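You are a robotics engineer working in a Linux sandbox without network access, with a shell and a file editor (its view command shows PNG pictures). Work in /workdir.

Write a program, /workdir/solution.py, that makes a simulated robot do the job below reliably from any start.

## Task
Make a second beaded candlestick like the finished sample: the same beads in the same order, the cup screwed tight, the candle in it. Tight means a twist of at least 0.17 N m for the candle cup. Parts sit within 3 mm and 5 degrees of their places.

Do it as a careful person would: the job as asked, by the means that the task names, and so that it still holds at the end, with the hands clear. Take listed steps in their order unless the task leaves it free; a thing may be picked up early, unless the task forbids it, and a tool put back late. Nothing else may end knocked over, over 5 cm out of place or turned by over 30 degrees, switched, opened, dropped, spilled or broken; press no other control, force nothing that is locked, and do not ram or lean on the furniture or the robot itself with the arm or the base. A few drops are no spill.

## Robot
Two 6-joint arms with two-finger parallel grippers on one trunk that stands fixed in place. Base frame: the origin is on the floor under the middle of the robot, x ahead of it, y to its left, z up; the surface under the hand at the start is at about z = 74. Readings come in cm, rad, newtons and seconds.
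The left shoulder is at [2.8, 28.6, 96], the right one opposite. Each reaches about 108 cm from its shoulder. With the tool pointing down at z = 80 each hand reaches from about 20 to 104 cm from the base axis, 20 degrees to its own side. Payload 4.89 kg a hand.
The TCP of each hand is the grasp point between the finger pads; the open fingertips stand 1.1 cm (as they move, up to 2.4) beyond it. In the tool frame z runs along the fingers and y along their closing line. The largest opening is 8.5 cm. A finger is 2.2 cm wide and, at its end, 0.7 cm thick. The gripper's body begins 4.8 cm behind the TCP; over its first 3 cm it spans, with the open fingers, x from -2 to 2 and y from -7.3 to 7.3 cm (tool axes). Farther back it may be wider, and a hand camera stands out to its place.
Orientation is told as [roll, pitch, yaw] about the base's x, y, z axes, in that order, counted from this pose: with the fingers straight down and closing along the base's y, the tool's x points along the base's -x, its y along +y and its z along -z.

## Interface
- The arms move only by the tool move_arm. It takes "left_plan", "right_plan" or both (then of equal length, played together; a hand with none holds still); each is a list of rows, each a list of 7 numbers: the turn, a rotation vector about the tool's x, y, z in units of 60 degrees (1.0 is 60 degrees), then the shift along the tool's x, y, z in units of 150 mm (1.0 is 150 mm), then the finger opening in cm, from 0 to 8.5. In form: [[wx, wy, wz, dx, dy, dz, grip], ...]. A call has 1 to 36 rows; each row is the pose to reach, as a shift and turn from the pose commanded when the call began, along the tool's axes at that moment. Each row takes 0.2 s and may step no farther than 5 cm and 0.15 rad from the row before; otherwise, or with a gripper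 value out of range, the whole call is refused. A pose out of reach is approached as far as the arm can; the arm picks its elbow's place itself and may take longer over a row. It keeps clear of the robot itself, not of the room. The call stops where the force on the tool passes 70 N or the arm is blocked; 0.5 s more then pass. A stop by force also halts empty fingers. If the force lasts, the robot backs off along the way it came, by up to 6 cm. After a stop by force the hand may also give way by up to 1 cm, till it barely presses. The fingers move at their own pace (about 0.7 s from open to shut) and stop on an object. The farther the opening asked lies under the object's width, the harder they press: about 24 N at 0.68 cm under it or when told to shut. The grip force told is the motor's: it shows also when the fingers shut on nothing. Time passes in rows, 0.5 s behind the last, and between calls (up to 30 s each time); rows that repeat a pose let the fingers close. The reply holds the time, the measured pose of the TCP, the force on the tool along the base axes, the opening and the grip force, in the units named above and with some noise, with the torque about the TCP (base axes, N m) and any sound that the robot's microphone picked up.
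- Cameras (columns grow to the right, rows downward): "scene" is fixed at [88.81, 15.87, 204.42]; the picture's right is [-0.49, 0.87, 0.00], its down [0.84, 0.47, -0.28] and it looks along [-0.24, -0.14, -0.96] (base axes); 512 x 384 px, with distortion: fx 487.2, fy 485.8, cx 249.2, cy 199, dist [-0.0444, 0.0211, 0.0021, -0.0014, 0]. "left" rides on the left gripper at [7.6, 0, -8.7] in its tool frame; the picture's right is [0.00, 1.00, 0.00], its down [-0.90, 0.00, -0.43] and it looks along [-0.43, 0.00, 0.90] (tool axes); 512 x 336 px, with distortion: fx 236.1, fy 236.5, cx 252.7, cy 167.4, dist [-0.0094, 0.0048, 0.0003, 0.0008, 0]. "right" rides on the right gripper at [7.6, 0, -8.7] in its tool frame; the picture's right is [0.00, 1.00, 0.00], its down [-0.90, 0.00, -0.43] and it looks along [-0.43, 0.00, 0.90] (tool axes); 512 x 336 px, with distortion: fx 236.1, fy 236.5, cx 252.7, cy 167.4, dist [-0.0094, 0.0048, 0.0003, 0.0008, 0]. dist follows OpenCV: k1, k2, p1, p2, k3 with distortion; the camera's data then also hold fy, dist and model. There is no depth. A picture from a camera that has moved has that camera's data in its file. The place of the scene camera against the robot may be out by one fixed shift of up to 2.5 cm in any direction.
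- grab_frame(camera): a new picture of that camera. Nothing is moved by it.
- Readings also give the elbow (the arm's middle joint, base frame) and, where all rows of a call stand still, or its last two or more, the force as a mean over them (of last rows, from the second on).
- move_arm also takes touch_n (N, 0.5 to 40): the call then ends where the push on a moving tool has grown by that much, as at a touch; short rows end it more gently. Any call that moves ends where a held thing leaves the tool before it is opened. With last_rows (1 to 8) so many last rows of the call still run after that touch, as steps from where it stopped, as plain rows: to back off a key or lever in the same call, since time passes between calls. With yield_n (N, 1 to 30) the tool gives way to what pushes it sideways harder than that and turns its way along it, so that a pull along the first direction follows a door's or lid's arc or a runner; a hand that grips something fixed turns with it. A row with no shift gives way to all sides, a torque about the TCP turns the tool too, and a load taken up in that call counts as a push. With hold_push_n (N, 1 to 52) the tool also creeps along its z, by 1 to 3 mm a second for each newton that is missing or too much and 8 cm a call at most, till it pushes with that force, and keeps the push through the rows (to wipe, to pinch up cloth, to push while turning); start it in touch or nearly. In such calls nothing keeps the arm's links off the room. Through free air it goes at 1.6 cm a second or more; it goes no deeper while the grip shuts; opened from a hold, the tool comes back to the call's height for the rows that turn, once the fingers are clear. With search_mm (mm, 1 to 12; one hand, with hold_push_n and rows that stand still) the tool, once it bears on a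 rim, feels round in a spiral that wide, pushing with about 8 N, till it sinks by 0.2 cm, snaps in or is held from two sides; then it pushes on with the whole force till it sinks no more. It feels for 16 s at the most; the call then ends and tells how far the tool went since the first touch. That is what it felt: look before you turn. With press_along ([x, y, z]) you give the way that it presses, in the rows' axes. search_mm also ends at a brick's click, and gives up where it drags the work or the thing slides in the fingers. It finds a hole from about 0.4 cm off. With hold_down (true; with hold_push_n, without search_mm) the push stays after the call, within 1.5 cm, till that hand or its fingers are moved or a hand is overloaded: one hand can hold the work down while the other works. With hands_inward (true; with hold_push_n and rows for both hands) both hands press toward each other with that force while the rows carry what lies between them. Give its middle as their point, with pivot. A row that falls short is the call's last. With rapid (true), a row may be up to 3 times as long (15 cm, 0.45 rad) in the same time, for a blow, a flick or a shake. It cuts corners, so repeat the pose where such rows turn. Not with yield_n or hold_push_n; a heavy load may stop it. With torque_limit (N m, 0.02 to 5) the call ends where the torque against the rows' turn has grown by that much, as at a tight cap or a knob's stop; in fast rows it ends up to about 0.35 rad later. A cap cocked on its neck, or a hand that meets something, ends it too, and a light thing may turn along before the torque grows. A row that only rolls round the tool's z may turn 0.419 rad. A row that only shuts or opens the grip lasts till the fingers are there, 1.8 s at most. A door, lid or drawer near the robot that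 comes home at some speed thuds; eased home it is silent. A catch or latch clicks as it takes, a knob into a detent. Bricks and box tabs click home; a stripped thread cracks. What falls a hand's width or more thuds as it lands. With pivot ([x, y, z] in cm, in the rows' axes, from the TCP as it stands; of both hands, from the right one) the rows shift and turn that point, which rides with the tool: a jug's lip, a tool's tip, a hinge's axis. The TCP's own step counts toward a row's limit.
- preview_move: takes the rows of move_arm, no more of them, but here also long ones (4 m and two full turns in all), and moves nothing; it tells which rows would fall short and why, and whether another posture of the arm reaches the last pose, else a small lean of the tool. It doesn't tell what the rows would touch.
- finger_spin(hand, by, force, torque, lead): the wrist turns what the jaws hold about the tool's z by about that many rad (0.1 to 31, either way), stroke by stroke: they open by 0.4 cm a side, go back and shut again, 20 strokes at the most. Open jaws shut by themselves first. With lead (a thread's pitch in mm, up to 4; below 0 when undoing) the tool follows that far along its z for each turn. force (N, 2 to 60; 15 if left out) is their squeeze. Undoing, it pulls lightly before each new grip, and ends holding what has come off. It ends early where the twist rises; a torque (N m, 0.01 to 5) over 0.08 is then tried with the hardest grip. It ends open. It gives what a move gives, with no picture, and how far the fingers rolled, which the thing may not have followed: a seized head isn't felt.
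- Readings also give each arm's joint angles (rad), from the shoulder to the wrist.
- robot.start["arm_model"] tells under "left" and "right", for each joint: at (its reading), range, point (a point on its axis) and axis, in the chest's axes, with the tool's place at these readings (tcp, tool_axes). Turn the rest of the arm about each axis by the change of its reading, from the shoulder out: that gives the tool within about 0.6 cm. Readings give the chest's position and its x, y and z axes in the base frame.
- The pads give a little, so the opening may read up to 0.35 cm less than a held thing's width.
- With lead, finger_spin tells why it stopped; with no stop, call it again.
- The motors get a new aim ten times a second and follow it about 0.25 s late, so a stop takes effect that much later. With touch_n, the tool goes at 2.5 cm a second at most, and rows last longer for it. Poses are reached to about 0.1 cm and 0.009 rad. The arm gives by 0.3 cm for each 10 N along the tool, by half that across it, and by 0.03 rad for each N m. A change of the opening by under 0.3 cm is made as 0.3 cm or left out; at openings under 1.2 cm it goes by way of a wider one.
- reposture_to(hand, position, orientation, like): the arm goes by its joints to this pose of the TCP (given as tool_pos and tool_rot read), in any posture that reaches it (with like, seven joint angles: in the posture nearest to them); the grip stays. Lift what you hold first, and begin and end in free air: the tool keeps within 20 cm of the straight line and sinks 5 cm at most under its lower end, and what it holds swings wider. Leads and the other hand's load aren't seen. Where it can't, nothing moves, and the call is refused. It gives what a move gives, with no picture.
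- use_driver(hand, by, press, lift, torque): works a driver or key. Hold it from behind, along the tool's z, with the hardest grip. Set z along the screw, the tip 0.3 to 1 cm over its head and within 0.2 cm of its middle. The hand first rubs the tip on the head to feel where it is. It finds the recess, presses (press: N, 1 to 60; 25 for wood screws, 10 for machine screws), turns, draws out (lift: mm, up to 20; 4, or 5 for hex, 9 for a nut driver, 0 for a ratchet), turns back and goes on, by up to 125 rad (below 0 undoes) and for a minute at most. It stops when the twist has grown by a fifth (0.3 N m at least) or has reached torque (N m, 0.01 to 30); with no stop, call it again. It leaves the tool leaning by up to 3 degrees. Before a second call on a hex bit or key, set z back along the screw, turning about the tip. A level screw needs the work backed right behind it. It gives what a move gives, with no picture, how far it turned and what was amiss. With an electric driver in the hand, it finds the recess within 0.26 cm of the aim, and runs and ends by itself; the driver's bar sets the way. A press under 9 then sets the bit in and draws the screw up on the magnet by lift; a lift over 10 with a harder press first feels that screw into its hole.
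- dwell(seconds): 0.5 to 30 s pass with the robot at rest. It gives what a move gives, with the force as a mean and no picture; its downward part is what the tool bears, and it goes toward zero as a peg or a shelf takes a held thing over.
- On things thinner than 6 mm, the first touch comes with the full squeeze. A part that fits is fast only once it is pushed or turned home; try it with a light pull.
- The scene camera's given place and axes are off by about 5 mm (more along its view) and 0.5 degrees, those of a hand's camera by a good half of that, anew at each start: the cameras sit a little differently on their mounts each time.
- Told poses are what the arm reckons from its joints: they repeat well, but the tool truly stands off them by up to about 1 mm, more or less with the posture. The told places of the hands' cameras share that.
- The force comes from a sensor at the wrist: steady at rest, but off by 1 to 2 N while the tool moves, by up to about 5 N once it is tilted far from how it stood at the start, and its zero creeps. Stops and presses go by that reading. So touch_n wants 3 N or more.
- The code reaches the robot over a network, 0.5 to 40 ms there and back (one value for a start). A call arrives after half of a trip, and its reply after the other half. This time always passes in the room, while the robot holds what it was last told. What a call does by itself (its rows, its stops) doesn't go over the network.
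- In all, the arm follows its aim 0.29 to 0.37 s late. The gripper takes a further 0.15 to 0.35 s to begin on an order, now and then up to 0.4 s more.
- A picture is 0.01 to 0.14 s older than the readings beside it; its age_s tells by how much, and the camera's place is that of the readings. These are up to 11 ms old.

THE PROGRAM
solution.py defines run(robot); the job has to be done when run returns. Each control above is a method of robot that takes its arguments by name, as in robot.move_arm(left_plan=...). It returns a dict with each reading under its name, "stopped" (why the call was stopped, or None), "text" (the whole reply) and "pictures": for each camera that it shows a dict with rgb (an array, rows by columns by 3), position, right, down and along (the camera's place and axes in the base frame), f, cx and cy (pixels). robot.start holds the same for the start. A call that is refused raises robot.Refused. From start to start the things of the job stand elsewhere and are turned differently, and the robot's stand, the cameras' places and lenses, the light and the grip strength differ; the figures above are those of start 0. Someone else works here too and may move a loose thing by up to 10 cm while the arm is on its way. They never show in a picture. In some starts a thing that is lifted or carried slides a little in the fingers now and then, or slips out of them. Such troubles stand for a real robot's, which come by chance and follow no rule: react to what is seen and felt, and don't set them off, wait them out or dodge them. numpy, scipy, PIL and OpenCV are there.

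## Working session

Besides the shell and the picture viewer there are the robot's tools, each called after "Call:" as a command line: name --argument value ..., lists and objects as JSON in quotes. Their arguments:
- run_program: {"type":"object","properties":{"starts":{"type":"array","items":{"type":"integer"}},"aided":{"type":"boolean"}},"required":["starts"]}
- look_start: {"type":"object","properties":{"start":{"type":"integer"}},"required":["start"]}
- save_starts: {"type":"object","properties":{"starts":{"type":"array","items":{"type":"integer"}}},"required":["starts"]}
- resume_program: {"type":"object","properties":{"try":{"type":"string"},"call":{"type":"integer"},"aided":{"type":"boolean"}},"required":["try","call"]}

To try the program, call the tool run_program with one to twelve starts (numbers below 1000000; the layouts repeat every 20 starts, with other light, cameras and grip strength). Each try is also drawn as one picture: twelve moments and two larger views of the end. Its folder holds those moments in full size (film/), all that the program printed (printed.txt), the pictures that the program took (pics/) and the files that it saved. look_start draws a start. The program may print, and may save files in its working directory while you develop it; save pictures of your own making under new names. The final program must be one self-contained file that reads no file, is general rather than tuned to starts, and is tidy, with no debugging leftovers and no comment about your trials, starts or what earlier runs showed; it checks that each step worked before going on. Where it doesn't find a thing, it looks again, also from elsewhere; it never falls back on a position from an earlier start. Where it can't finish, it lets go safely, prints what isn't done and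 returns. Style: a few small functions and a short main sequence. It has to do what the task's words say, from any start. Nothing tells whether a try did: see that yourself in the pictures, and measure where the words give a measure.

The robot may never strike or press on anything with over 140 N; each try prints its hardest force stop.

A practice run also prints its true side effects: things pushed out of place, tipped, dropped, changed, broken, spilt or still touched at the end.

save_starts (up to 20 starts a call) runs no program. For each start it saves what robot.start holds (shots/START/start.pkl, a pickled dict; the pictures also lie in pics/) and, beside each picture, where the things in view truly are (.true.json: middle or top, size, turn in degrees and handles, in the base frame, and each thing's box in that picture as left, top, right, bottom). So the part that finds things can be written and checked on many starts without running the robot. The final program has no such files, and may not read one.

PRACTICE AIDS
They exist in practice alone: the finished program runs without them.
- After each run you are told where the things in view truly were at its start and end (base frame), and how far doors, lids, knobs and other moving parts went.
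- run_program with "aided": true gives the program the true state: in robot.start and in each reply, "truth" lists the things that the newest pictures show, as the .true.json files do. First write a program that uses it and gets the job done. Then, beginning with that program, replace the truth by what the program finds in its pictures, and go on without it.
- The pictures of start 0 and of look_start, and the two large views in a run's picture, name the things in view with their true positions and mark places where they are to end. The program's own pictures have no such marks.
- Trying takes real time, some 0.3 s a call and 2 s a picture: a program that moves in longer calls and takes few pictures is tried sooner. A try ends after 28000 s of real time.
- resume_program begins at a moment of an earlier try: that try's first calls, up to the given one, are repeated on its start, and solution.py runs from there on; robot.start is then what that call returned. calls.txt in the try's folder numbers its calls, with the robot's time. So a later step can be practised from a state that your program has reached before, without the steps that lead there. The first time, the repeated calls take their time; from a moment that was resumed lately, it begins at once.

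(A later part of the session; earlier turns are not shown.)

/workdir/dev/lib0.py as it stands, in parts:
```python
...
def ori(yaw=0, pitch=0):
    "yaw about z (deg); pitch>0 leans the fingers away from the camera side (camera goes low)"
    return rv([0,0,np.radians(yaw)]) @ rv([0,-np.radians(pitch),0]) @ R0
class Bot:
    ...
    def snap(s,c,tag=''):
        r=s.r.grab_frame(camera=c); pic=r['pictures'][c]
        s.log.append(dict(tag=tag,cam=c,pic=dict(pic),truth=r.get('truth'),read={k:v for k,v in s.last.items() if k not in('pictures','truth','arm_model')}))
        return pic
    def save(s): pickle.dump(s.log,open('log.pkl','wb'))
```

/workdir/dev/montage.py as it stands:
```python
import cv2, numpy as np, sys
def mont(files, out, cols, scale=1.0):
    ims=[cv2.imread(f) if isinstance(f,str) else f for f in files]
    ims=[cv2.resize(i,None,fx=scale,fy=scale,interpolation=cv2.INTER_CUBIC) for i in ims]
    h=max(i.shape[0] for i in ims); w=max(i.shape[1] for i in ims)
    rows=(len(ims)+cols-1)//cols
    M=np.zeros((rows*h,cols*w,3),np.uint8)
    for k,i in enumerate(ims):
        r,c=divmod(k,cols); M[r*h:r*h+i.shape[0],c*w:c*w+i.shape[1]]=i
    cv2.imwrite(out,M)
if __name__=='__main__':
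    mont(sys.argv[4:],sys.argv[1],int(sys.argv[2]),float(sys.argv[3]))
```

```bash
cd /workdir; d=$(ls -d runs/*|tail -1); grep -v -e '^left' -e '^chest' -e '^right_' $d/printed.txt | cut -c1-150 | sed 's/pics \[\]//'
```

```text
go left [ 60  35 108] -> [59.97, 35.0, 107.99] [-0.002, 0.002, 0.0] F [-0.4, -0.1, 0.2] w 8.52 t 1.7  2.0s
go right [ 55 -12 108] -> [55.01, -11.97, 108.02] [-0.002, -0.002, 0.0] F [0.0, -0.7, 0.1] w 8.52 t 2.9  1.6s
go right [ 53.   7. 100.] -> [52.92, 7.04, 99.97] [-0.002, 0.0, 0.0] F [0.0, -0.7, 0.6] w 8.52 t 4.9  2.4s
go right [53.   7.  77.2] -> [53.01, 7.06, 77.23] [0.0, 0.0, 0.0] F [0.0, -0.2, 0.9] w 8.52 t 7.4  2.9s
STOP stopped in row 18 (right hand): the force on the tool changed by as much as was asked; the commanded pose now lies on the row's line, as far alon
go right [53.   7.  74.5] -> [53.01, 7.03, 75.1] [0.0, 0.0, 0.0] F [-0.1, -0.8, 1.6] w 8.52 t 11.5  4.7s
go right [53.   7.  77.2] -> [52.99, 7.01, 77.17] [0.002, -0.002, 0.0] F [-0.5, -0.8, 0.5] w 5.53 t 12.9  1.8s
STOP stopped in row 11 (right hand): the force on the tool changed by as much as was asked; the commanded pose now lies on the row's line, as far alon
go right [53.   7.  74.5] -> [53.01, 7.04, 76.01] [0.0, -0.002, 0.0] F [0.1, -0.9, 1.2] w 5.53 t 15.6  3.2s
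go right [53.   7.  77.2] -> [52.97, 6.92, 77.16] [0.0, -0.002, 0.0] F [0.2, -0.7, -0.3] w 3.8 t 17.1  1.8s
STOP stopped in row 9 (right hand): the force on the tool changed by as much as was asked; the commanded pose now lies on the row's line, as far along
go right [53.   7.  74.5] -> [52.97, 6.94, 76.26] [0.0, 0.0, 0.0] F [-0.3, -0.6, 1.2] w 3.8 t 19.4  2.8s
go right [53.   7.  77.2] -> [52.97, 7.06, 77.19] [0.0, 0.0, 0.0] F [0.1, -0.7, 0.4] w 2.31 t 20.8  2.3s
STOP stopped in row 8 (right hand): the force on the tool changed by as much as was asked; the commanded pose now lies on the row's line, as far along
go right [53.   7.  74.5] -> [52.99, 7.06, 76.39] [0.0, 0.0, 0.0] F [0.1, 0.2, 1.1] w 2.31 t 23.0  2.5s
go right [53.   7.  77.2] -> [53.06, 6.94, 77.22] [0.0, 0.0, 0.0] F [0.0, -0.3, 0.5] w 0.0 t 24.4  1.7s
STOP stopped in row 8 (right hand): the force on the tool changed by as much as was asked; the commanded pose now lies on the row's line, as far along
go right [53.   7.  74.5] -> [53.06, 7.05, 76.37] [0.0, 0.0, 0.0] F [-0.4, -1.3, 1.4] w 0.0 t 26.6  2.8s
go right [53.  7. 88.] -> [53.0, 6.89, 88.02] [0.005, 0.005, 0.0] F [0.5, -1.0, 0.5] w 5.2 t 27.9  1.7s
go right [53.7 -9.2 88. ] -> [53.77, -9.23, 88.04] [0.002, -0.005, 0.002] F [-0.1, -0.3, 0.7] w 5.2 t 29.5  1.8s
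go right [53.7 -9.2 79.2] -> [53.66, -9.18, 79.18] [-0.003, 0.002, 0.002] F [-0.2, -0.9, 0.8] w 5.2 t 30.8  1.5s
go right [53.7  -9.2  77.02] -> [53.66, -9.21, 77.03] [-0.003, 0.002, 0.002] F [0.0, -0.2, 0.6] w 5.2 t 32.5  2.0s
go right [53.66 -9.21 77.03] -> [53.66, -9.21, 77.03] [-0.003, 0.002, -0.005] F [-0.1, -0.6, 0.7] w 3.8 t 34.3  2.5s
clock: 34.3
right joints allow a turn about the tool's z of: [2.618, -3.316]
go right [ 53.7  -9.2 100. ] -> [53.62, -9.24, 100.02] [0.002, 0.0, 0.003] F [0.3, -0.8, 0.4] w 3.8 t 36.2  2.9s
FOOT {'name': 'bare candlestick foot', 'centre': [67.2, -1.1, 83.3], 'size': [10.2, 10.2, 18.6], 'yaw': -68.0, 'tilt': 0, 'foot_top_z': [74.0, 92.6]} 
go right [67.16 -1.1  96.58] -> [67.26, -1.12, 96.56] [0.002, 0.0, 0.003] F [-0.3, -0.8, 0.3] w 3.8 t 37.9  2.9s
go right [67.16 -1.1  95.48] -> [67.15, -1.16, 95.5] [0.002, -0.002, -0.005] F [0.3, -0.3, 0.2] w 3.8 t 38.8  1.6s
go right [67.16 -1.1  93.78] -> [67.12, -1.05, 93.76] [-0.007, 0.0, 0.004] F [0.4, -0.4, 0.0] w 3.8 t 41.8  5.4s
   DEPTH 1.32 [0.04, 0.05, 0.0]
go right [67.12 -1.05 96.26] -> [67.13, -1.06, 96.23] [-0.007, 0.0, 0.004] F [0.1, -0.4, 0.0] w 3.8 t 42.7  2.2s
FOOT {'name': 'bare candlestick foot', 'centre': [67.2, -1.1, 83.3], 'size': [10.2, 10.2, 18.6], 'yaw': -68.0, 'tilt': 0, 'foot_top_z': [74.0, 92.6]} 
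go right [67.16 -1.   96.58] -> [67.13, -1.0, 96.63] [0.004, 0.0, -0.005] F [0.0, -1.0, 0.5] w 3.8 t 43.5  1.6s
go right [67.16 -1.   95.48] -> [67.21, -1.03, 95.47] [0.002, 0.0, 0.003] F [-0.2, -0.7, 0.7] w 3.8 t 44.4  1.5s
go right [67.16 -1.   93.78] -> [67.17, -1.05, 93.78] [0.002, -0.002, 0.003] F [0.2, -3.0, 1.8] w 3.8 t 47.5  5.4s
   DEPTH 1.30 [-0.02, -0.06, -0.01]
go right [67.17 -1.05 96.28] -> [67.08, -0.95, 96.28] [0.002, 0.0, 0.003] F [-0.2, -0.3, -0.4] w 3.8 t 48.3  1.8s
FOOT {'name': 'bare candlestick foot', 'centre': [67.2, -1.1, 83.3], 'size': [10.2, 10.2, 18.6], 'yaw': -68.0, 'tilt': 0, 'foot_top_z': [74.0, 92.6]} 
go right [67.16 -0.9  96.58] -> [67.21, -0.96, 96.59] [-0.007, 0.0, -0.005] F [0.3, -0.8, -0.1] w 3.8 t 49.2  1.6s
go right [67.16 -0.9  95.48] -> [67.19, -0.84, 95.41] [0.005, 0.0, 0.004] F [0.4, -0.5, 0.6] w 3.8 t 50.1  1.5s
STOP stopped in row 6 (right hand): the force on the tool changed by as much as was asked; the commanded pose now lies on the row's line, as far along
go right [67.16 -0.9  93.78] -> [67.18, -0.86, 95.0] [0.004, 0.0, 0.004] F [0.4, -1.2, 1.9] w 3.8 t 51.9  3.2s
   DEPTH 0.08 [0.12, 0.05, 0.0]
go right [67.18 -0.86 97.5 ] -> [67.18, -0.84, 97.5] [0.005, 0.0, 0.004] F [0.4, -0.4, 0.2] w 3.8 t 52.7  1.6s
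FOOT {'name': 'bare candlestick foot', 'centre': [67.2, -1.1, 83.3], 'size': [10.2, 10.2, 18.6], 'yaw': -68.0, 'tilt': 0, 'foot_top_z': [74.0, 92.6]} 
go right [67.16 -0.8  96.58] -> [67.17, -0.85, 96.52] [-0.005, 0.0, -0.005] F [-0.4, -0.5, 0.6] w 3.8 t 53.6  1.4s
go right [67.16 -0.8  95.48] -> [67.17, -0.73, 95.51] [0.002, 0.0, 0.002] F [-0.1, -0.2, 1.2] w 3.8 t 54.5  1.4s
STOP stopped in row 7 (right hand): the force on the tool changed by as much as was asked; the commanded pose now lies on the row's line, as far along
go right [67.16 -0.8  93.78] -> [67.2, -0.81, 94.99] [0.003, 0.0, 0.003] F [-0.8, -0.2, 1.9] w 3.8 t 56.4  3.2s
   DEPTH 0.09 [0.05, -0.1, 0.01]
go right [67.2  -0.81 97.49] -> [67.2, -0.81, 97.49] [0.003, 0.0, 0.003] F [-0.4, -0.7, -0.5] w 3.8 t 57.3  1.5s
FOOT {'name': 'bare candlestick foot', 'centre': [67.2, -1.1, 83.3], 'size': [10.2, 10.2, 18.6], 'yaw': -68.0, 'tilt': 0, 'foot_top_z': [74.0, 92.6]} 
go right [67.16 -1.2  96.58] -> [67.15, -1.19, 96.59] [-0.005, 0.002, -0.005] F [0.4, -0.4, 1.3] w 3.8 t 58.2  1.3s
go right [67.16 -1.2  95.48] -> [67.13, -1.23, 95.51] [0.004, 0.002, 0.004] F [0.0, -0.9, 0.9] w 3.8 t 59.0  1.6s
go right [67.16 -1.2  93.78] -> [67.13, -1.18, 93.72] [-0.005, 0.001, -0.005] F [-0.7, -1.1, 0.5] w 3.8 t 62.1  5.0s
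   DEPTH 1.36 [0.16, -0.1, 0.0]
go right [67.13 -1.18 96.22] -> [67.13, -1.19, 96.23] [-0.005, 0.001, -0.005] F [0.2, -0.7, -0.2] w 3.8 t 63.0  1.6s
FOOT {'name': 'bare candlestick foot', 'centre': [67.2, -1.1, 83.3], 'size': [10.2, 10.2, 18.6], 'yaw': -68.0, 'tilt': 0, 'foot_top_z': [74.0, 92.6]} 
go right [67.16 -1.3  96.58] -> [67.17, -1.28, 96.61] [0.003, -0.009, 0.004] F [0.1, -1.0, 0.6] w 3.8 t 63.8  1.3s
go right [67.16 -1.3  95.48] -> [67.15, -1.26, 95.5] [0.003, 0.004, -0.005] F [0.1, -0.7, 0.5] w 3.8 t 64.7  1.5s
STOP stopped in row 7 (right hand): the force on the tool changed by as much as was asked; the commanded pose now lies on the row's line, as far along
go right [67.16 -1.3  93.78] -> [67.16, -1.22, 94.84] [-0.002, 0.002, 0.004] F [0.4, -0.5, 1.9] w 3.8 t 66.7  3.3s
   DEPTH 0.24 [0.14, -0.01, 0.0]
go right [67.16 -1.22 97.34] -> [67.16, -1.33, 97.33] [-0.002, 0.002, 0.004] F [-0.2, -1.6, 0.5] w 3.8 t 67.5  1.6s
FOOT {'name': 'bare candlestick foot', 'centre': [67.2, -1.1, 83.3], 'size': [10.2, 10.2, 18.6], 'yaw': -68.0, 'tilt': 0, 'foot_top_z': [74.0, 92.6]} 
go right [67.16 -1.4  96.58] -> [67.15, -1.36, 96.57] [-0.002, 0.001, -0.007] F [0.1, -1.1, 1.1] w 3.8 t 68.4  1.4s
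go right [67.16 -1.4  95.48] -> [67.17, -1.44, 95.53] [-0.002, 0.002, 0.003] F [0.0, -0.7, 1.2] w 3.8 t 69.3  1.4s
STOP stopped in row 7 (right hand): the force on the tool changed by as much as was asked; the commanded pose now lies on the row's line, as far along
go right [67.16 -1.4  93.78] -> [67.15, -1.41, 94.98] [-0.002, 0.002, 0.002] F [-0.2, -0.6, 1.5] w 3.8 t 71.2  3.0s
   DEPTH 0.10 [0.1, -0.03, 0.02]
go right [67.15 -1.41 97.48] -> [67.19, -1.42, 97.47] [-0.002, 0.0, 0.002] F [-0.1, -0.6, 0.0] w 3.8 t 72.0  1.5s
FOOT {'name': 'bare candlestick foot', 'centre': [67.2, -1.1, 83.3], 'size': [10.2, 10.2, 18.6], 'yaw': -68.0, 'tilt': 0, 'foot_top_z': [74.0, 92.6]} 
go right [67.26 -1.1  96.58] -> [67.29, -1.1, 96.55] [0.007, 0.0, 0.002] F [-0.9, -0.5, 0.7] w 3.8 t 72.9  1.5s
go right [67.26 -1.1  95.48] -> [67.25, -1.07, 95.56] [-0.001, 0.0, 0.002] F [-0.7, -0.4, 0.6] w 3.8 t 73.8  1.4s
go right [67.26 -1.1  93.78] -> [67.24, -1.14, 93.72] [-0.002, 0.002, -0.007] F [0.0, -0.3, 1.0] w 3.8 t 76.8  4.9s
   DEPTH 1.36 [0.03, 0.02, 0.01]
go right [67.24 -1.14 96.22] -> [67.22, -1.17, 96.21] [-0.002, 0.002, -0.007] F [-0.4, -0.7, 0.1] w 3.8 t 77.7  1.4s
FOOT {'name': 'bare candlestick foot', 'centre': [67.2, -1.1, 83.3], 'size': [10.2, 10.2, 18.6], 'yaw': -68.0, 'tilt': 0, 'foot_top_z': [74.0, 92.6]} 
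go right [67.36 -1.1  96.58] -> [67.32, -1.07, 96.62] [-0.002, 0.002, 0.003] F [0.0, -1.2, -0.1] w 3.8 t 78.6  1.3s
go right [67.36 -1.1  95.48] -> [67.44, -1.06, 95.49] [0.005, -0.005, 0.002] F [0.2, -0.8, 1.1] w 3.8 t 79.4  1.4s
STOP stopped in row 7 (right hand): the force on the tool changed by as much as was asked; the commanded pose now lies on the row's line, as far along
go right [67.36 -1.1  93.78] -> [67.33, -1.16, 94.87] [0.005, -0.005, 0.002] F [-0.3, -0.7, 1.0] w 3.8 t 81.5  3.3s
   DEPTH 0.21 [0.08, 0.05, 0.01]
go right [67.33 -1.16 97.37] -> [67.37, -1.07, 97.43] [0.0, -0.002, 0.002] F [-0.3, -0.8, 0.1] w 3.8 t 82.5  1.5s
FOOT {'name': 'bare candlestick foot', 'centre': [67.2, -1.1, 83.3], 'size': [10.2, 10.2, 18.6], 'yaw': -68.0, 'tilt': 0, 'foot_top_z': [74.0, 92.6]} 
go right [67.46 -1.1  96.58] -> [67.48, -1.11, 96.52] [0.0, 0.0, 0.002] F [-0.2, -0.7, 0.5] w 3.8 t 83.3  1.4s
go right [67.46 -1.1  95.48] -> [67.49, -1.11, 95.46] [-0.002, 0.0, -0.007] F [-0.6, -0.4, 0.6] w 3.8 t 84.2  1.4s
STOP stopped in row 7 (right hand): the force on the tool changed by as much as was asked; the commanded pose now lies on the row's line, as far along
go right [67.46 -1.1  93.78] -> [67.49, -1.11, 94.99] [0.0, 0.0, -0.007] F [-0.4, -1.3, 1.6] w 3.8 t 86.1  3.2s
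   DEPTH 0.09 [0.19, -0.03, 0.02]
go right [67.49 -1.11 97.49] -> [67.42, -1.09, 97.48] [0.0, 0.0, -0.007] F [-0.2, -1.2, -0.1] w 3.8 t 86.9  1.5s
FOOT {'name': 'bare candlestick foot', 'centre': [67.2, -1.1, 83.3], 'size': [10.2, 10.2, 18.6], 'yaw': -68.0, 'tilt': 0, 'foot_top_z': [74.0, 92.6]} 
go right [67.06 -1.1  96.58] -> [67.1, -1.09, 96.59] [0.0, 0.0, 0.003] F [0.1, -0.6, 0.9] w 3.8 t 87.8  1.4s
go right [67.06 -1.1  95.48] -> [66.98, -1.08, 95.43] [0.0, 0.0, 0.001] F [0.1, -0.8, 0.8] w 3.8 t 88.7  1.6s
go right [67.06 -1.1  93.78] -> [67.13, -1.08, 93.85] [0.0, 0.0, 0.001] F [0.0, -0.7, 1.3] w 3.8 t 91.8  4.7s
   DEPTH 1.23 [0.09, 0.0, 0.01]
go right [67.13 -1.08 96.35] -> [67.12, -1.1, 96.35] [0.0, 0.0, 0.001] F [0.2, -0.8, 0.1] w 3.8 t 92.6  1.4s
FOOT {'name': 'bare candlestick foot', 'centre': [67.2, -1.1, 83.3], 'size': [10.2, 10.2, 18.6], 'yaw': -68.0, 'tilt': 0, 'foot_top_z': [74.0, 92.6]} 
go right [66.96 -1.1  96.58] -> [66.95, -1.06, 96.55] [0.0, 0.0, 0.001] F [0.3, -0.7, 0.2] w 3.8 t 93.5  1.4s
go right [66.96 -1.1  95.48] -> [66.93, -1.22, 95.5] [0.0, 0.0, 0.001] F [0.3, -0.6, 0.9] w 3.8 t 94.3  1.3s
STOP stopped in row 8 (right hand): the force on the tool changed by as much as was asked; the commanded pose now lies on the row's line, as far along
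go right [66.96 -1.1  93.78] -> [67.07, -1.1, 94.85] [0.0, -0.002, 0.001] F [0.6, -0.2, 1.3] w 3.8 t 96.5  3.7s
   DEPTH 0.23 [0.05, -0.06, 0.0]
go right [67.07 -1.1  97.35] -> [66.99, -1.13, 97.38] [0.0, 0.0, 0.001] F [-0.3, -0.4, 0.0] w 3.8 t 97.3  1.4s
FOOT {'name': 'bare candlestick foot', 'centre': [67.2, -1.1, 83.3], 'size': [10.2, 10.2, 18.6], 'yaw': -68.0, 'tilt': 0, 'foot_top_z': [74.0, 92.6]} 
go right [66.86 -1.1  96.58] -> [66.87, -1.13, 96.56] [0.0, -0.002, 0.001] F [-0.6, -0.4, 0.6] w 3.8 t 98.2  1.4s
go right [66.86 -1.1  95.48] -> [66.85, -1.07, 95.45] [0.0, 0.0, 0.001] F [0.4, -0.9, 1.1] w 3.8 t 99.1  1.7s
STOP stopped in row 7 (right hand): the force on the tool changed by as much as was asked; the commanded pose now lies on the row's line, as far along
go right [66.86 -1.1  93.78] -> [66.86, -1.04, 94.98] [0.0, 0.0, -0.007] F [-0.2, -0.8, 1.5] w 3.8 t 101.0  3.3s
   DEPTH 0.10 [0.11, -0.03, 0.0]
go right [66.86 -1.04 97.48] -> [66.85, -1.07, 97.47] [0.0, 0.0, -0.007] F [0.0, -0.9, -0.1] w 3.8 t 101.8  1.6s
go right [67.16 -1.1  95.48] -> [67.12, -1.16, 95.43] [0.0, 0.0, 0.003] F [0.4, -0.1, 0.8] w 3.8 t 102.7  1.4s
go right [67.16 -1.1  91.08] -> [67.17, -1.06, 91.11] [0.0, 0.0, 0.002] F [-0.3, -1.0, 0.9] w 3.8 t 106.4  6.2s
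go right [67.17 -1.06 91.11] -> [67.17, -1.06, 91.11] [0.0, 0.0, 0.002] F [0.0, -1.0, 0.9] w 5.49 t 108.2  2.2s
clock: 108.2
right joints allow a turn about the tool's z of: [2.618, -3.316]
heard: thud
go right [ 67.16  -1.1  103.08] -> [67.19, -1.15, 103.1] [0.0, -0.002, 0.002] F [-0.2, -0.6, -0.3] w 5.49 t 109.5  2.1s
go right [ 60 -12 105] -> [59.93, -11.94, 104.99] [0.005, 0.005, -0.005] F [-0.1, -0.9, 0.3] w 8.52 t 110.9  1.6s
go left [60 18 92] -> [59.99, 17.97, 91.98] [0.0, 0.002, 0.002] F [-0.1, -0.2, 0.5] w 2.96 t 112.8  2.2s
go right [ 56  -5 110] -> [56.04, -5.06, 109.99] [0.002, -0.958, 1.57] F [1.2, -1.6, -0.6] w 8.52 t 116.2  3.4s
go left [60 18 92] -> [60.0, 17.99, 91.99] [0.002, 0.0, -1.575] F [-0.2, -0.1, 0.1] w 2.96 t 119.5  3.7s
```

```bash
cd /workdir; python3 - <<'E'
import pickle,cv2,sys
sys.path.insert(0,'dev')
from montage import mont
L=pickle.load(open('runs/003_start3/log.pkl','rb'))
print([l['tag'] for l in L])
ims=[l['pic']['rgb'][...,::-1].copy() for l in L]
mont([ims[7],ims[9],ims[-2],ims[-1]],'view/a.png',2,1.6)
E
```

```text
['fing8.5', 'fing5.5', 'fing3.8', 'fing2.3', 'fing0', 'pre', 'at', 'held', 'lift', 'above', 'above', 'above', 'above', 'above', 'above', 'above', 'above', 'above', 'above', 'above', 'above', 'above', 'after', 'other', 'other']
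```

View /workdir/view/a.png

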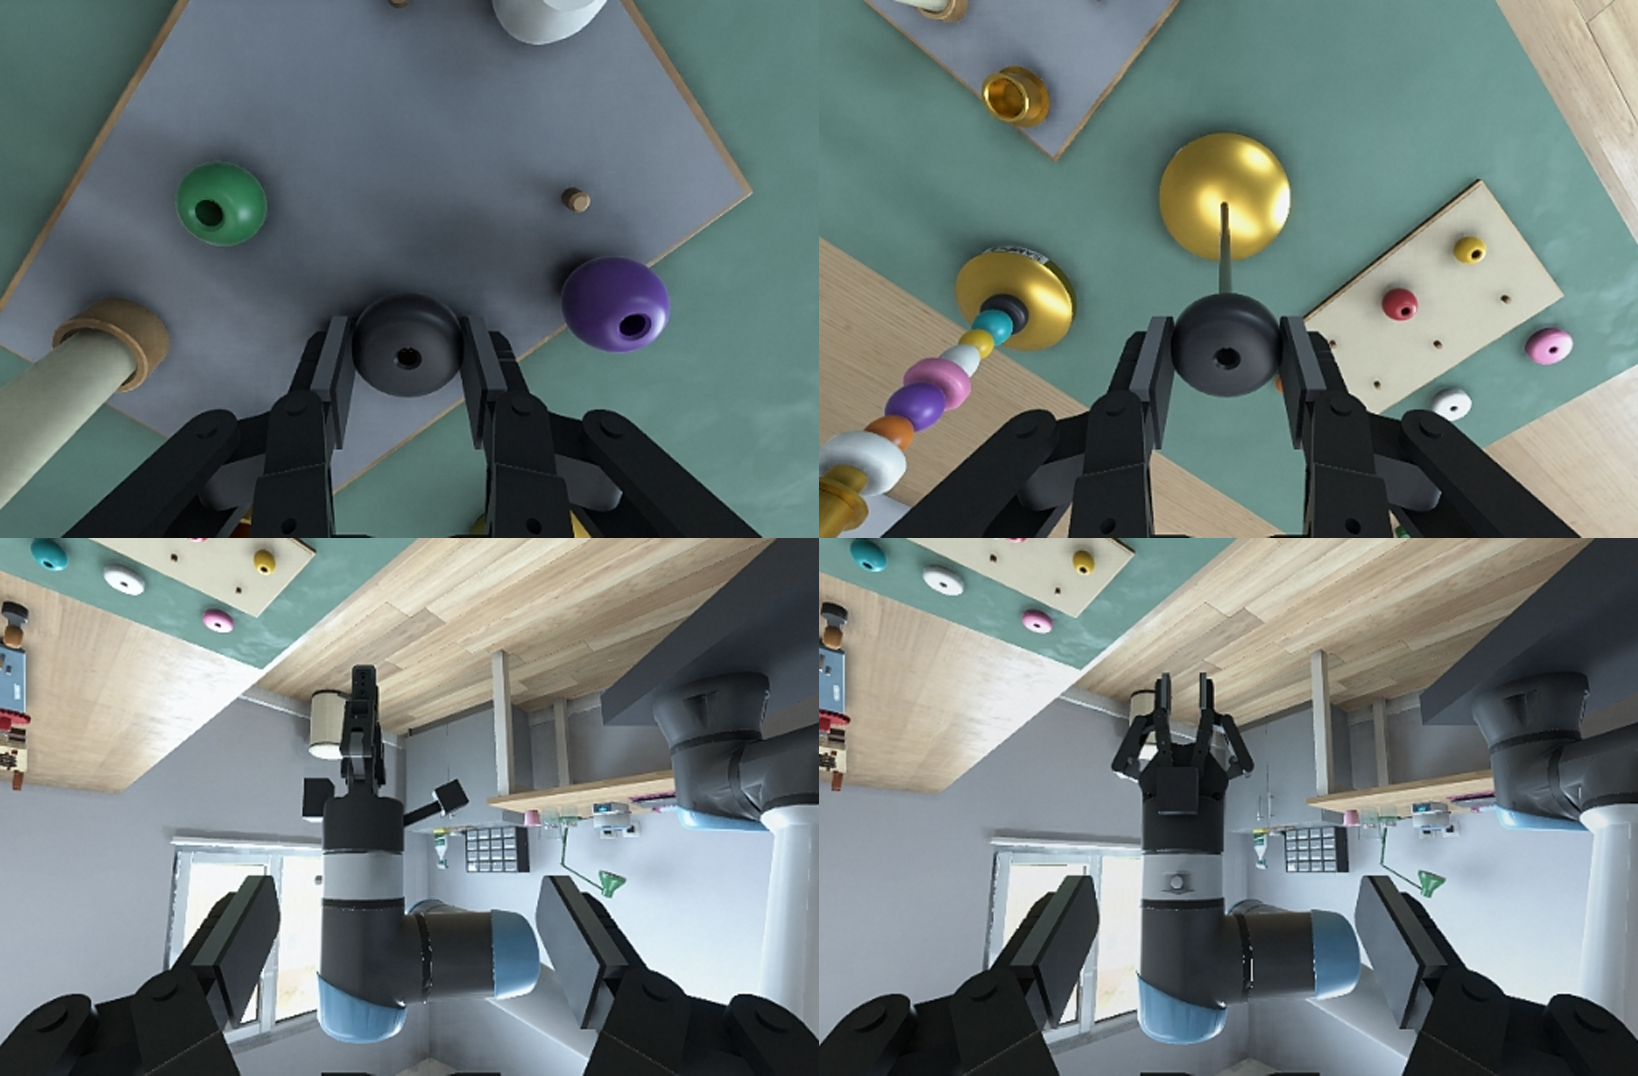

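```bash
cd /workdir; python3 - <<'E'
import pickle,cv2,sys,numpy as np
sys.path.insert(0,'dev')
from montage import mont
from lib0 import *
L=pickle.load(open('runs/003_start3/log.pkl','rb'))
out=[]
for l in L[-2:]:
    p=l['pic']; K=np.array([[p['f'],0,p['cx']],[0,p['fy'],p['cy']],[0,0,1]]); Rc=np.array([p['right'],p['down'],p['along']])
    xs=np.arange(-14,14,0.04); zs=np.arange(-32,4,0.04)
    X,Z=np.meshgrid(xs,zs)
    P=np.stack([60-X,np.full_like(X,18),92-Z],-1).reshape(-1,3)
    uv=cv2.projectPoints((P-p['position'])@Rc.T,np.zeros(3),np.zeros(3),K,np.array(p['dist']))[0].reshape(*X.shape,2).astype(np.float32)
    im=cv2.remap(p['rgb'][...,::-1].copy(),uv[...,0],uv[...,1],cv2.INTER_CUBIC)
    im=(255*(im/255.)**0.6).astype(np.uint8)
    for x in range(-14,14,2):
        c=int((x+14)/0.04); cv2.line(im,(c,0),(c,2000),(0,0,255) if x else (0,255,0),1); cv2.putText(im,str(x),(c+2,12),0,0.45,(255,0,0))
    for z in range(-32,4,2):
        c=int((z+32)/0.04); cv2.line(im,(0,c),(2000,c),(0,0,255) if z else (0,255,0),1); cv2.putText(im,str(z),(2,c-2),0,0.45,(255,0,0))
    out.append(im)
mont(out,'view/a.png',2,1)
E
cat dev/lib0.py > solution.py; cat >> solution.py <<'E'
class Bot2(Bot):
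    "rows counted from the tracked commanded pose"
    def __init__(s,r):
        super().__init__(r); s.cmd={h:Bot.pose(s,h) for h in('left','right')}
    def meas(s,h): return Bot.pose(s,h)
    def pose(s,h): return s.cmd[h]
    def go(s,h,p,R=None,grip=None,step=4.0,hold=0,**kw):
        if grip is not None: s.grip[h]=grip
        R=s.cmd[h][1] if R is None else R
        rows=s.rows(h,p,R,s.grip[h],step,hold=hold)
        s.last=s.r.move_arm(**{h+'_plan':[[float(x) for x in r] for r in rows]},**kw)
        m,M=s.meas(h); s.cmd[h]=(np.array(p,float),R)
        print('go',np.round(p,2),'err',np.round(m-p,2),np.round(Rot.from_matrix(M@R.T).as_rotvec(),3),'F',s.last[h+'_force'],'T',s.last[h+'_torque'],'w',s.last[h+'_grip_width'],'t',s.last['clock'],s.last.get('heard',''),s.last['stopped'] or '')
        if s.last['stopped']: s.cmd[h]=(m,M)
        return s.last
def tr(b,*ns):
    r=b.r.grab_frame(camera='scene')
    T={t['name']:t for t in r['truth']}
    for n in ns: print('   TRUE',n,[T[n][k] for k in('centre','yaw','tilt')] if n in T else None)
    return np.array(T[ns[0]]['centre']) if ns[0] in T else None
def brief(r):
    print('   ',[l for l in r['text'].split('\n') if not l.startswith(('left','chest','right_j','right_e'))])
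def run(robot):
    b=Bot2(robot); h='right'
    T={t['name']:t for t in robot.start['truth']}
    C=lambda n: np.array(T[n]['centre'])
    tip=C('bare candlestick foot')+[0,0,9.3]
    b.go('left',[60,40,108],ori(0,0))
    c=C('candle cup'); b.go(h,[c[0],c[1],106],ori(0,0),grip=5)
    if c[0]<58:
        rng=np.random.default_rng(0); p=np.array([60,0,100.])
        b.go(h,p,ori(0,0))
        for i in range(3): b.go(h,p)
        for i in range(8): p=p+rng.normal(0,1,3); b.go(h,p)
        print('small')
        for i in range(8): p=p+rng.normal(0,.05,3); b.go(h,p)
        print('hold')
        for i in range(6): p=p+rng.normal(0,1,3); b.go(h,p,hold=4)
        print('steps')
        for i in range(10): p=p+[0,0,-.3]; b.go(h,p,step=.15,touch_n=4)
        return
    c=tr(b,'candle cup')
    b.go(h,c+[5,0,8],ori(0,0)); b.snap(h,'cup'); b.go(h,c+[0,0,5]); b.snap(h,'cup')
    g=c+[0,0,2.37-0.15]
    b.go(h,g,step=0.5,touch_n=5); b.go(h,g,grip=0,hold=3); b.snap(h,'cupheld')
    b.go(h,g+[0,0,22]); b.snap(h,'cupheld')
    tip=tr(b,'bare candlestick foot')+[0,0,9.3]
    p=tip+(g-c)+[0,0,1.8]
    b.go(h,p+[0,0,3]); b.snap(h,'cupheld'); b.go(h,p+[0,0,.4]); b.snap(h,'cupheld')
    b.go(h,p+[0,0,-1],step=.1,touch_n=4); tr(b,'candle cup','bare candlestick foot'); b.snap(h,'cupheld')
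    for by in [1.5,6.3]:
        r=robot.finger_spin(hand=h,by=by,force=15,torque=0.1,lead=1.0); brief(r); b.last=r; tr(b,'candle cup','bare candlestick foot')
    b.save()
E
```

```text
(no output)
```

View /workdir/view/a.png

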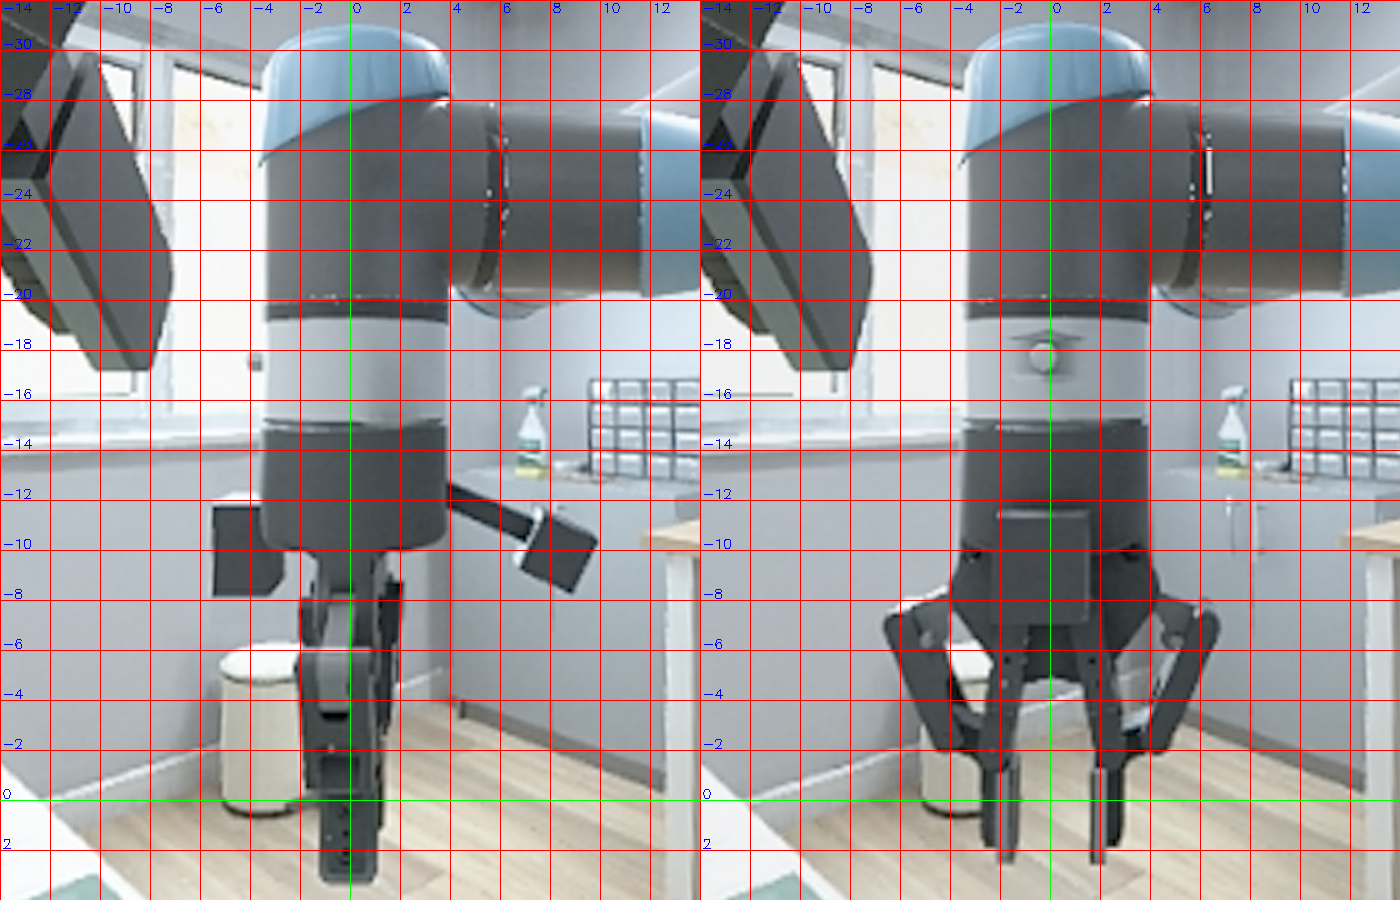

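Call:
run_program --starts '[3,5]' --aided true

```text
start 3: the program ran to its end; ended at 54 s after 24 calls; force stops 0; side effects: none; picture: runs/004_start3/film.png
truly, at the start (base frame, cm): bare candlestick foot middle [67.2, -1.1, 83.3], turned -68.0 degrees; black disc bead middle [53.7, -9.2, 75.2], turned 45.0 degrees; teal round bead middle [94.1, 18.2, 75.2], turned -2.0 degrees; small yellow bead middle [71.4, 19.0, 75.5], turned 45.0 degrees; white barrel bead middle [43.6, -6.2, 75.9], turned 11.0 degrees; pink disc bead middle [81.8, 30.0, 74.6], turned 166.0 degrees; purple round bead middle [51.6, -3.0, 75.8], turned 169.0 degrees; small orange bead middle [85.8, 5.0, 75.1], turned 126.0 degrees; white disc bead middle [89.3, 22.4, 74.6], turned -29.0 degrees; candle middle [53.6, -19.3, 78.9], turned 45.0 degrees; candle cup middle [59.6, -15.0, 76.4], turned 22.0 degrees; finished sample candlestick middle [76.3, -19.9, 88.0], turned -101.0 degrees; small green bead middle [48.6, -14.3, 75.5], turned 45.0 degrees; grey bead board middle [51.1, -11.8, 75.0], turned -135.0 degrees; red round bead middle [76.3, 14.1, 75.8], turned 45.0 degrees; beige bead board middle [78.8, 16.6, 74.6], turned -135.0 degrees
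truly, at the end (base frame, cm): bare candlestick foot middle [67.2, -1.1, 83.3], turned -68.0 degrees; black disc bead middle [53.7, -9.2, 75.2], turned 45.0 degrees; teal round bead middle [94.1, 18.2, 75.2], turned -2.0 degrees; small yellow bead middle [71.4, 19.0, 75.5], turned 45.0 degrees; white barrel bead middle [43.6, -6.2, 75.9], turned 11.0 degrees; pink disc bead middle [81.8, 30.0, 74.6], turned 166.0 degrees; purple round bead middle [51.6, -3.0, 75.8], turned 169.0 degrees; small orange bead middle [85.8, 5.0, 75.1], turned 126.0 degrees; white disc bead middle [89.3, 22.4, 74.6], turned -29.0 degrees; candle middle [53.6, -19.3, 78.9], turned 45.0 degrees; candle cup middle [67.2, -1.1, 93.7], turned -66.0 degrees; finished sample candlestick middle [76.3, -19.9, 88.0], turned -101.0 degrees; red round bead middle [76.3, 14.1, 75.8], turned 45.0 degrees; grey bead board middle [51.1, -11.8, 75.0], turned -135.0 degrees; beige bead board middle [78.8, 16.6, 74.6], turned -135.0 degrees; small green bead middle [48.6, -14.3, 75.5], turned 45.0 degrees
go [ 60  40 108] err [-0.04  0.01  0.01] [-0.002  0.     0.   ] F [-0.2, -0.6, 0.3] T [0.08, -0.04, 0.01] w 8.52 t 1.9  
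go [ 59.6 -15.  106. ] err [0.01 0.04 0.01] [-0.002 -0.002 -0.   ] F [-0.1, -1.0, -0.4] T [0.15, -0.01, -0.02] w 5.04 t 2.9  
   TRUE candle cup [[59.6, -15.0, 76.4], 22.0, 0]
go [ 64.6 -15.   84.4] err [-0.01  0.03 -0.04] [0.    0.002 0.   ] F [-0.5, -0.4, 0.8] T [0.06, -0.05, 0.01] w 5.04 t 4.8  
go [ 59.6 -15.   81.4] err [ 0.01  0.   -0.03] [ 0.    -0.002  0.   ] F [1.1, -0.9, 0.8] T [0.13, 0.16, -0.01] w 5.01 t 5.9  
go [ 59.6  -15.    78.62] err [0.04 0.02 0.02] [0. 0. 0.] F [-0.5, -1.3, 1.0] T [0.18, -0.07, -0.01] w 5.04 t 7.7  
go [ 59.6  -15.    78.62] err [0.04 0.02 0.03] [0. 0. 0.] F [-0.3, -1.3, 1.1] T [0.16, -0.04, 0.0] w 2.89 t 9.8  
go [ 59.6  -15.   100.62] err [-0.06 -0.05 -0.04] [0.    0.002 0.   ] F [0.3, 0.1, -0.4] T [-0.01, 0.05, -0.02] w 2.89 t 11.7  
   TRUE bare candlestick foot [[67.2, -1.1, 83.3], -68.0, 0]
go [67.2  -1.1  99.62] err [-0.02  0.03  0.03] [0. 0. 0.] F [0.0, -0.9, -0.5] T [0.11, 0.0, 0.0] w 2.89 t 14.1  
go [67.2  -1.1  97.02] err [0.02 0.05 0.1 ] [0. 0. 0.] F [0.4, -0.8, 0.0] T [0.12, 0.06, 0.01] w 2.89 t 14.9  
go [67.2  -1.1  95.62] err [-0.02 -0.01  0.96] [-0.002  0.     0.   ] F [-0.5, -2.4, 1.2] T [0.09, -0.13, 0.0] w 2.89 t 17.0  stopped in row 7 (right hand): the force on the tool changed by as much as was asked; the commanded pose now lies on the row's line, as far along as the tool got
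   TRUE candle cup [[67.2, -1.1, 93.9], 20.0, 0]
   TRUE bare candlestick foot [[67.2, -1.1, 83.3], -68.0, 0]
    ['clock: 25.2', 'right_tool_pos: [67.19, -1.09, 96.45]', 'right_tool_rot: [0.0, -0.002, -1.499]', 'right_force: [-0.1, -0.1, 0.6]', 'right_mean force: [0.44, -0.69, 1.0]', 'right_torque: [0.0, -0.01, 0.0]', 'right_grip_width: 4.39', 'right_grasp_force: 0.0', 'fingers rolled: 1.501', 'strokes: 2']
   TRUE candle cup [[67.2, -1.1, 93.8], -66.0, 0]
   TRUE bare candlestick foot [[67.2, -1.1, 83.3], -68.0, 0]
    ['clock: 54.1', 'right_tool_pos: [67.19, -1.13, 96.35]', 'right_tool_rot: [0.004, -0.002, -1.513]', 'right_force: [0.7, -0.9, 1.1]', 'right_mean force: [0.71, -0.75, 1.23]', 'right_torque: [0.13, 0.09, -0.02]', 'right_grip_width: 4.39', 'right_grasp_force: 0.1', 'fingers rolled: 6.301', 'strokes: 3']
   TRUE candle cup [[67.2, -1.1, 93.7], -66.0, 0]
   TRUE bare candlestick foot [[67.2, -1.1, 83.3], -68.0, 0]

start 5: the program ran to its end; ended at 44 s after 38 calls; force stops 0; side effects: none; picture: runs/004_start5/film.png
truly, at the start (base frame, cm): bare candlestick foot middle [63.3, 6.3, 83.3], turned -174.0 degrees; black disc bead middle [49.3, -3.8, 75.2], turned 44.0 degrees; teal round bead middle [67.9, 26.9, 75.8], turned 66.0 degrees; small yellow bead middle [65.1, 22.1, 75.5], turned -123.0 degrees; white barrel bead middle [54.8, -15.6, 75.3], turned -59.0 degrees; pink disc bead middle [87.1, 15.1, 75.0], turned 89.0 degrees; purple round bead middle [48.1, 1.7, 75.8], turned 33.0 degrees; small orange bead middle [74.7, 12.4, 75.5], turned 55.0 degrees; white disc bead middle [76.1, 35.6, 74.6], turned -144.0 degrees; candle middle [49.0, -13.8, 78.9], turned 44.0 degrees; candle cup middle [57.5, -7.0, 76.4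], turned 35.0 degrees; finished sample candlestick middle [73.0, -18.1, 88.0], turned -133.0 degrees; small green bead middle [44.1, -8.8, 75.5], turned 44.0 degrees; grey bead board middle [46.7, -6.3, 75.0], turned -136.0 degrees; red round bead middle [72.8, 17.6, 75.8], turned 45.0 degrees; beige bead board middle [75.3, 20.1, 74.6], turned -135.0 degrees
truly, at the end (base frame, cm): bare candlestick foot middle [63.3, 6.3, 83.3], turned -174.0 degrees; black disc bead middle [49.3, -3.8, 75.2], turned 44.0 degrees; teal round bead middle [67.9, 26.9, 75.8], turned 66.0 degrees; small yellow bead middle [65.1, 22.1, 75.5], turned -123.0 degrees; white barrel bead middle [54.8, -15.6, 75.3], turned -59.0 degrees; pink disc bead middle [87.1, 15.1, 75.0], turned 89.0 degrees; purple round bead middle [48.1, 1.7, 75.8], turned 33.0 degrees; small orange bead middle [74.7, 12.4, 75.5], turned 55.0 degrees; white disc bead middle [76.1, 35.6, 74.6], turned -144.0 degrees; candle middle [49.0, -13.8, 78.9], turned 44.0 degrees; candle cup middle [57.5, -7.0, 76.4], turned 35.0 degrees; grey bead board middle [46.7, -6.3, 75.0], turned -136.0 degrees; small green bead middle [44.1, -8.8, 75.5], turned 44.0 degrees; finished sample candlestick middle [73.0, -18.1, 88.0], turned -133.0 degrees; red round bead middle [72.8, 17.6, 75.8], turned 45.0 degrees; beige bead board middle [75.3, 20.1, 74.6], turned -135.0 degrees
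0.05] [-0.002  0.002  0.   ] F [-0.2, 0.2, -0.4] T [-0.05, -0.03, -0.01] w 5.04 t 19.5  
go [58.93 -0.75 99.02] err [-0.02 -0.06 -0.02] [0. 0. 0.] F [0.0, -0.1, -0.2] T [0.0, 0.0, 0.0] w 5.04 t 20.4  
go [59.01 -0.82 99.1 ] err [-0.01  0.07  0.01] [-0.002  0.002  0.   ] F [0.1, 0.0, -0.2] T [0.0, 0.0, 0.01] w 5.04 t 21.3  
go [59.07 -0.78 99.11] err [-0.07  0.03 -0.  ] [0. 0. 0.] F [0.1, -0.4, -0.3] T [0.04, 0.01, 0.01] w 5.04 t 22.2  
go [59.06 -0.71 99.21] err [ 0.   -0.03 -0.02] [-0.002  0.002  0.   ] F [-0.4, -0.6, -0.3] T [0.06, -0.05, 0.0] w 5.04 t 23.1  
hold
go [60.86  0.61 99.57] err [-0.05 -0.04  0.03] [0. 0. 0.] F [-0.4, -0.2, -0.7] T [0.0, -0.07, -0.01] w 5.04 t 24.8  
go [ 59.65   0.61 100.22] err [ 0.01  0.02 -0.  ] [0. 0. 0.] F [0.7, 0.1, -0.7] T [-0.02, 0.1, 0.0] w 5.04 t 26.4  
go [ 58.36   1.   100.65] err [ 0.01  0.03 -0.  ] [0. 0. 0.] F [0.3, -0.1, -0.2] T [0.01, 0.04, 0.0] w 5.04 t 28.1  
go [59.06 -0.18 99.99] err [-0.01  0.03 -0.  ] [-0.002  0.     0.   ] F [0.3, 0.2, -0.1] T [-0.05, 0.04, 0.01] w 5.04 t 29.8  
go [ 58.62  -1.35 101.73] err [0.01 0.02 0.01] [-0.002  0.     0.   ] F [0.2, 0.4, -0.3] T [-0.06, 0.03, -0.01] w 5.04 t 31.5  
go [ 58.13  -1.02 101.47] err [-0.06  0.    0.02] [0. 0. 0.] F [0.3, 0.3, -0.1] T [-0.05, 0.04, 0.01] w 5.04 t 33.2  
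steps
go [ 58.13  -1.02 101.17] err [-0.05 -0.01  0.03] [-0.002  0.002  0.   ] F [0.3, 0.0, 0.0] T [0.0, 0.04, 0.01] w 5.04 t 34.3  
go [ 58.13  -1.02 100.87] err [-0.02  0.01  0.01] [0. 0. 0.] F [0.0, -0.1, -0.2] T [0.0, 0.0, 0.01] w 5.04 t 35.4  
go [ 58.13  -1.02 100.57] err [-0.04  0.01  0.01] [0. 0. 0.] F [0.1, -0.2, -0.2] T [0.02, 0.0, 0.01] w 5.04 t 36.5  
go [ 58.13  -1.02 100.27] err [-0.04 -0.02  0.02] [0. 0. 0.] F [0.1, -0.5, 0.1] T [0.06, 0.02, 0.01] w 5.04 t 37.6  
go [58.13 -1.02 99.97] err [-0.03 -0.02 -0.01] [-0.002  0.002  0.   ] F [0.5, -0.2, -0.2] T [0.03, 0.08, 0.02] w 5.04 t 38.6  
go [58.13 -1.02 99.67] err [-0.02 -0.02 -0.  ] [-0.002  0.002  0.   ] F [0.5, 0.3, 0.2] T [-0.06, 0.07, 0.03] w 5.04 t 39.7  
go [58.13 -1.02 99.37] err [-0.03 -0.01  0.01] [0. 0. 0.] F [0.2, -0.2, 0.2] T [0.02, 0.03, 0.0] w 5.04 t 40.8  
go [58.13 -1.02 99.07] err [-0.03 -0.01 -0.01] [0. 0. 0.] F [0.0, -0.1, 0.0] T [0.0, -0.01, 0.01] w 5.04 t 41.9  
go [58.13 -1.02 98.77] err [-0.02  0.01  0.01] [0. 0. 0.] F [0.2, 0.3, 0.1] T [-0.05, 0.02, 0.01] w 5.04 t 43.0  
go [58.13 -1.02 98.47] err [-0.02 -0.02 -0.  ] [-0.002  0.002  0.   ] F [0.1, 0.0, -0.2] T [-0.01, 0.01, 0.01] w 5.04 t 44.1
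```

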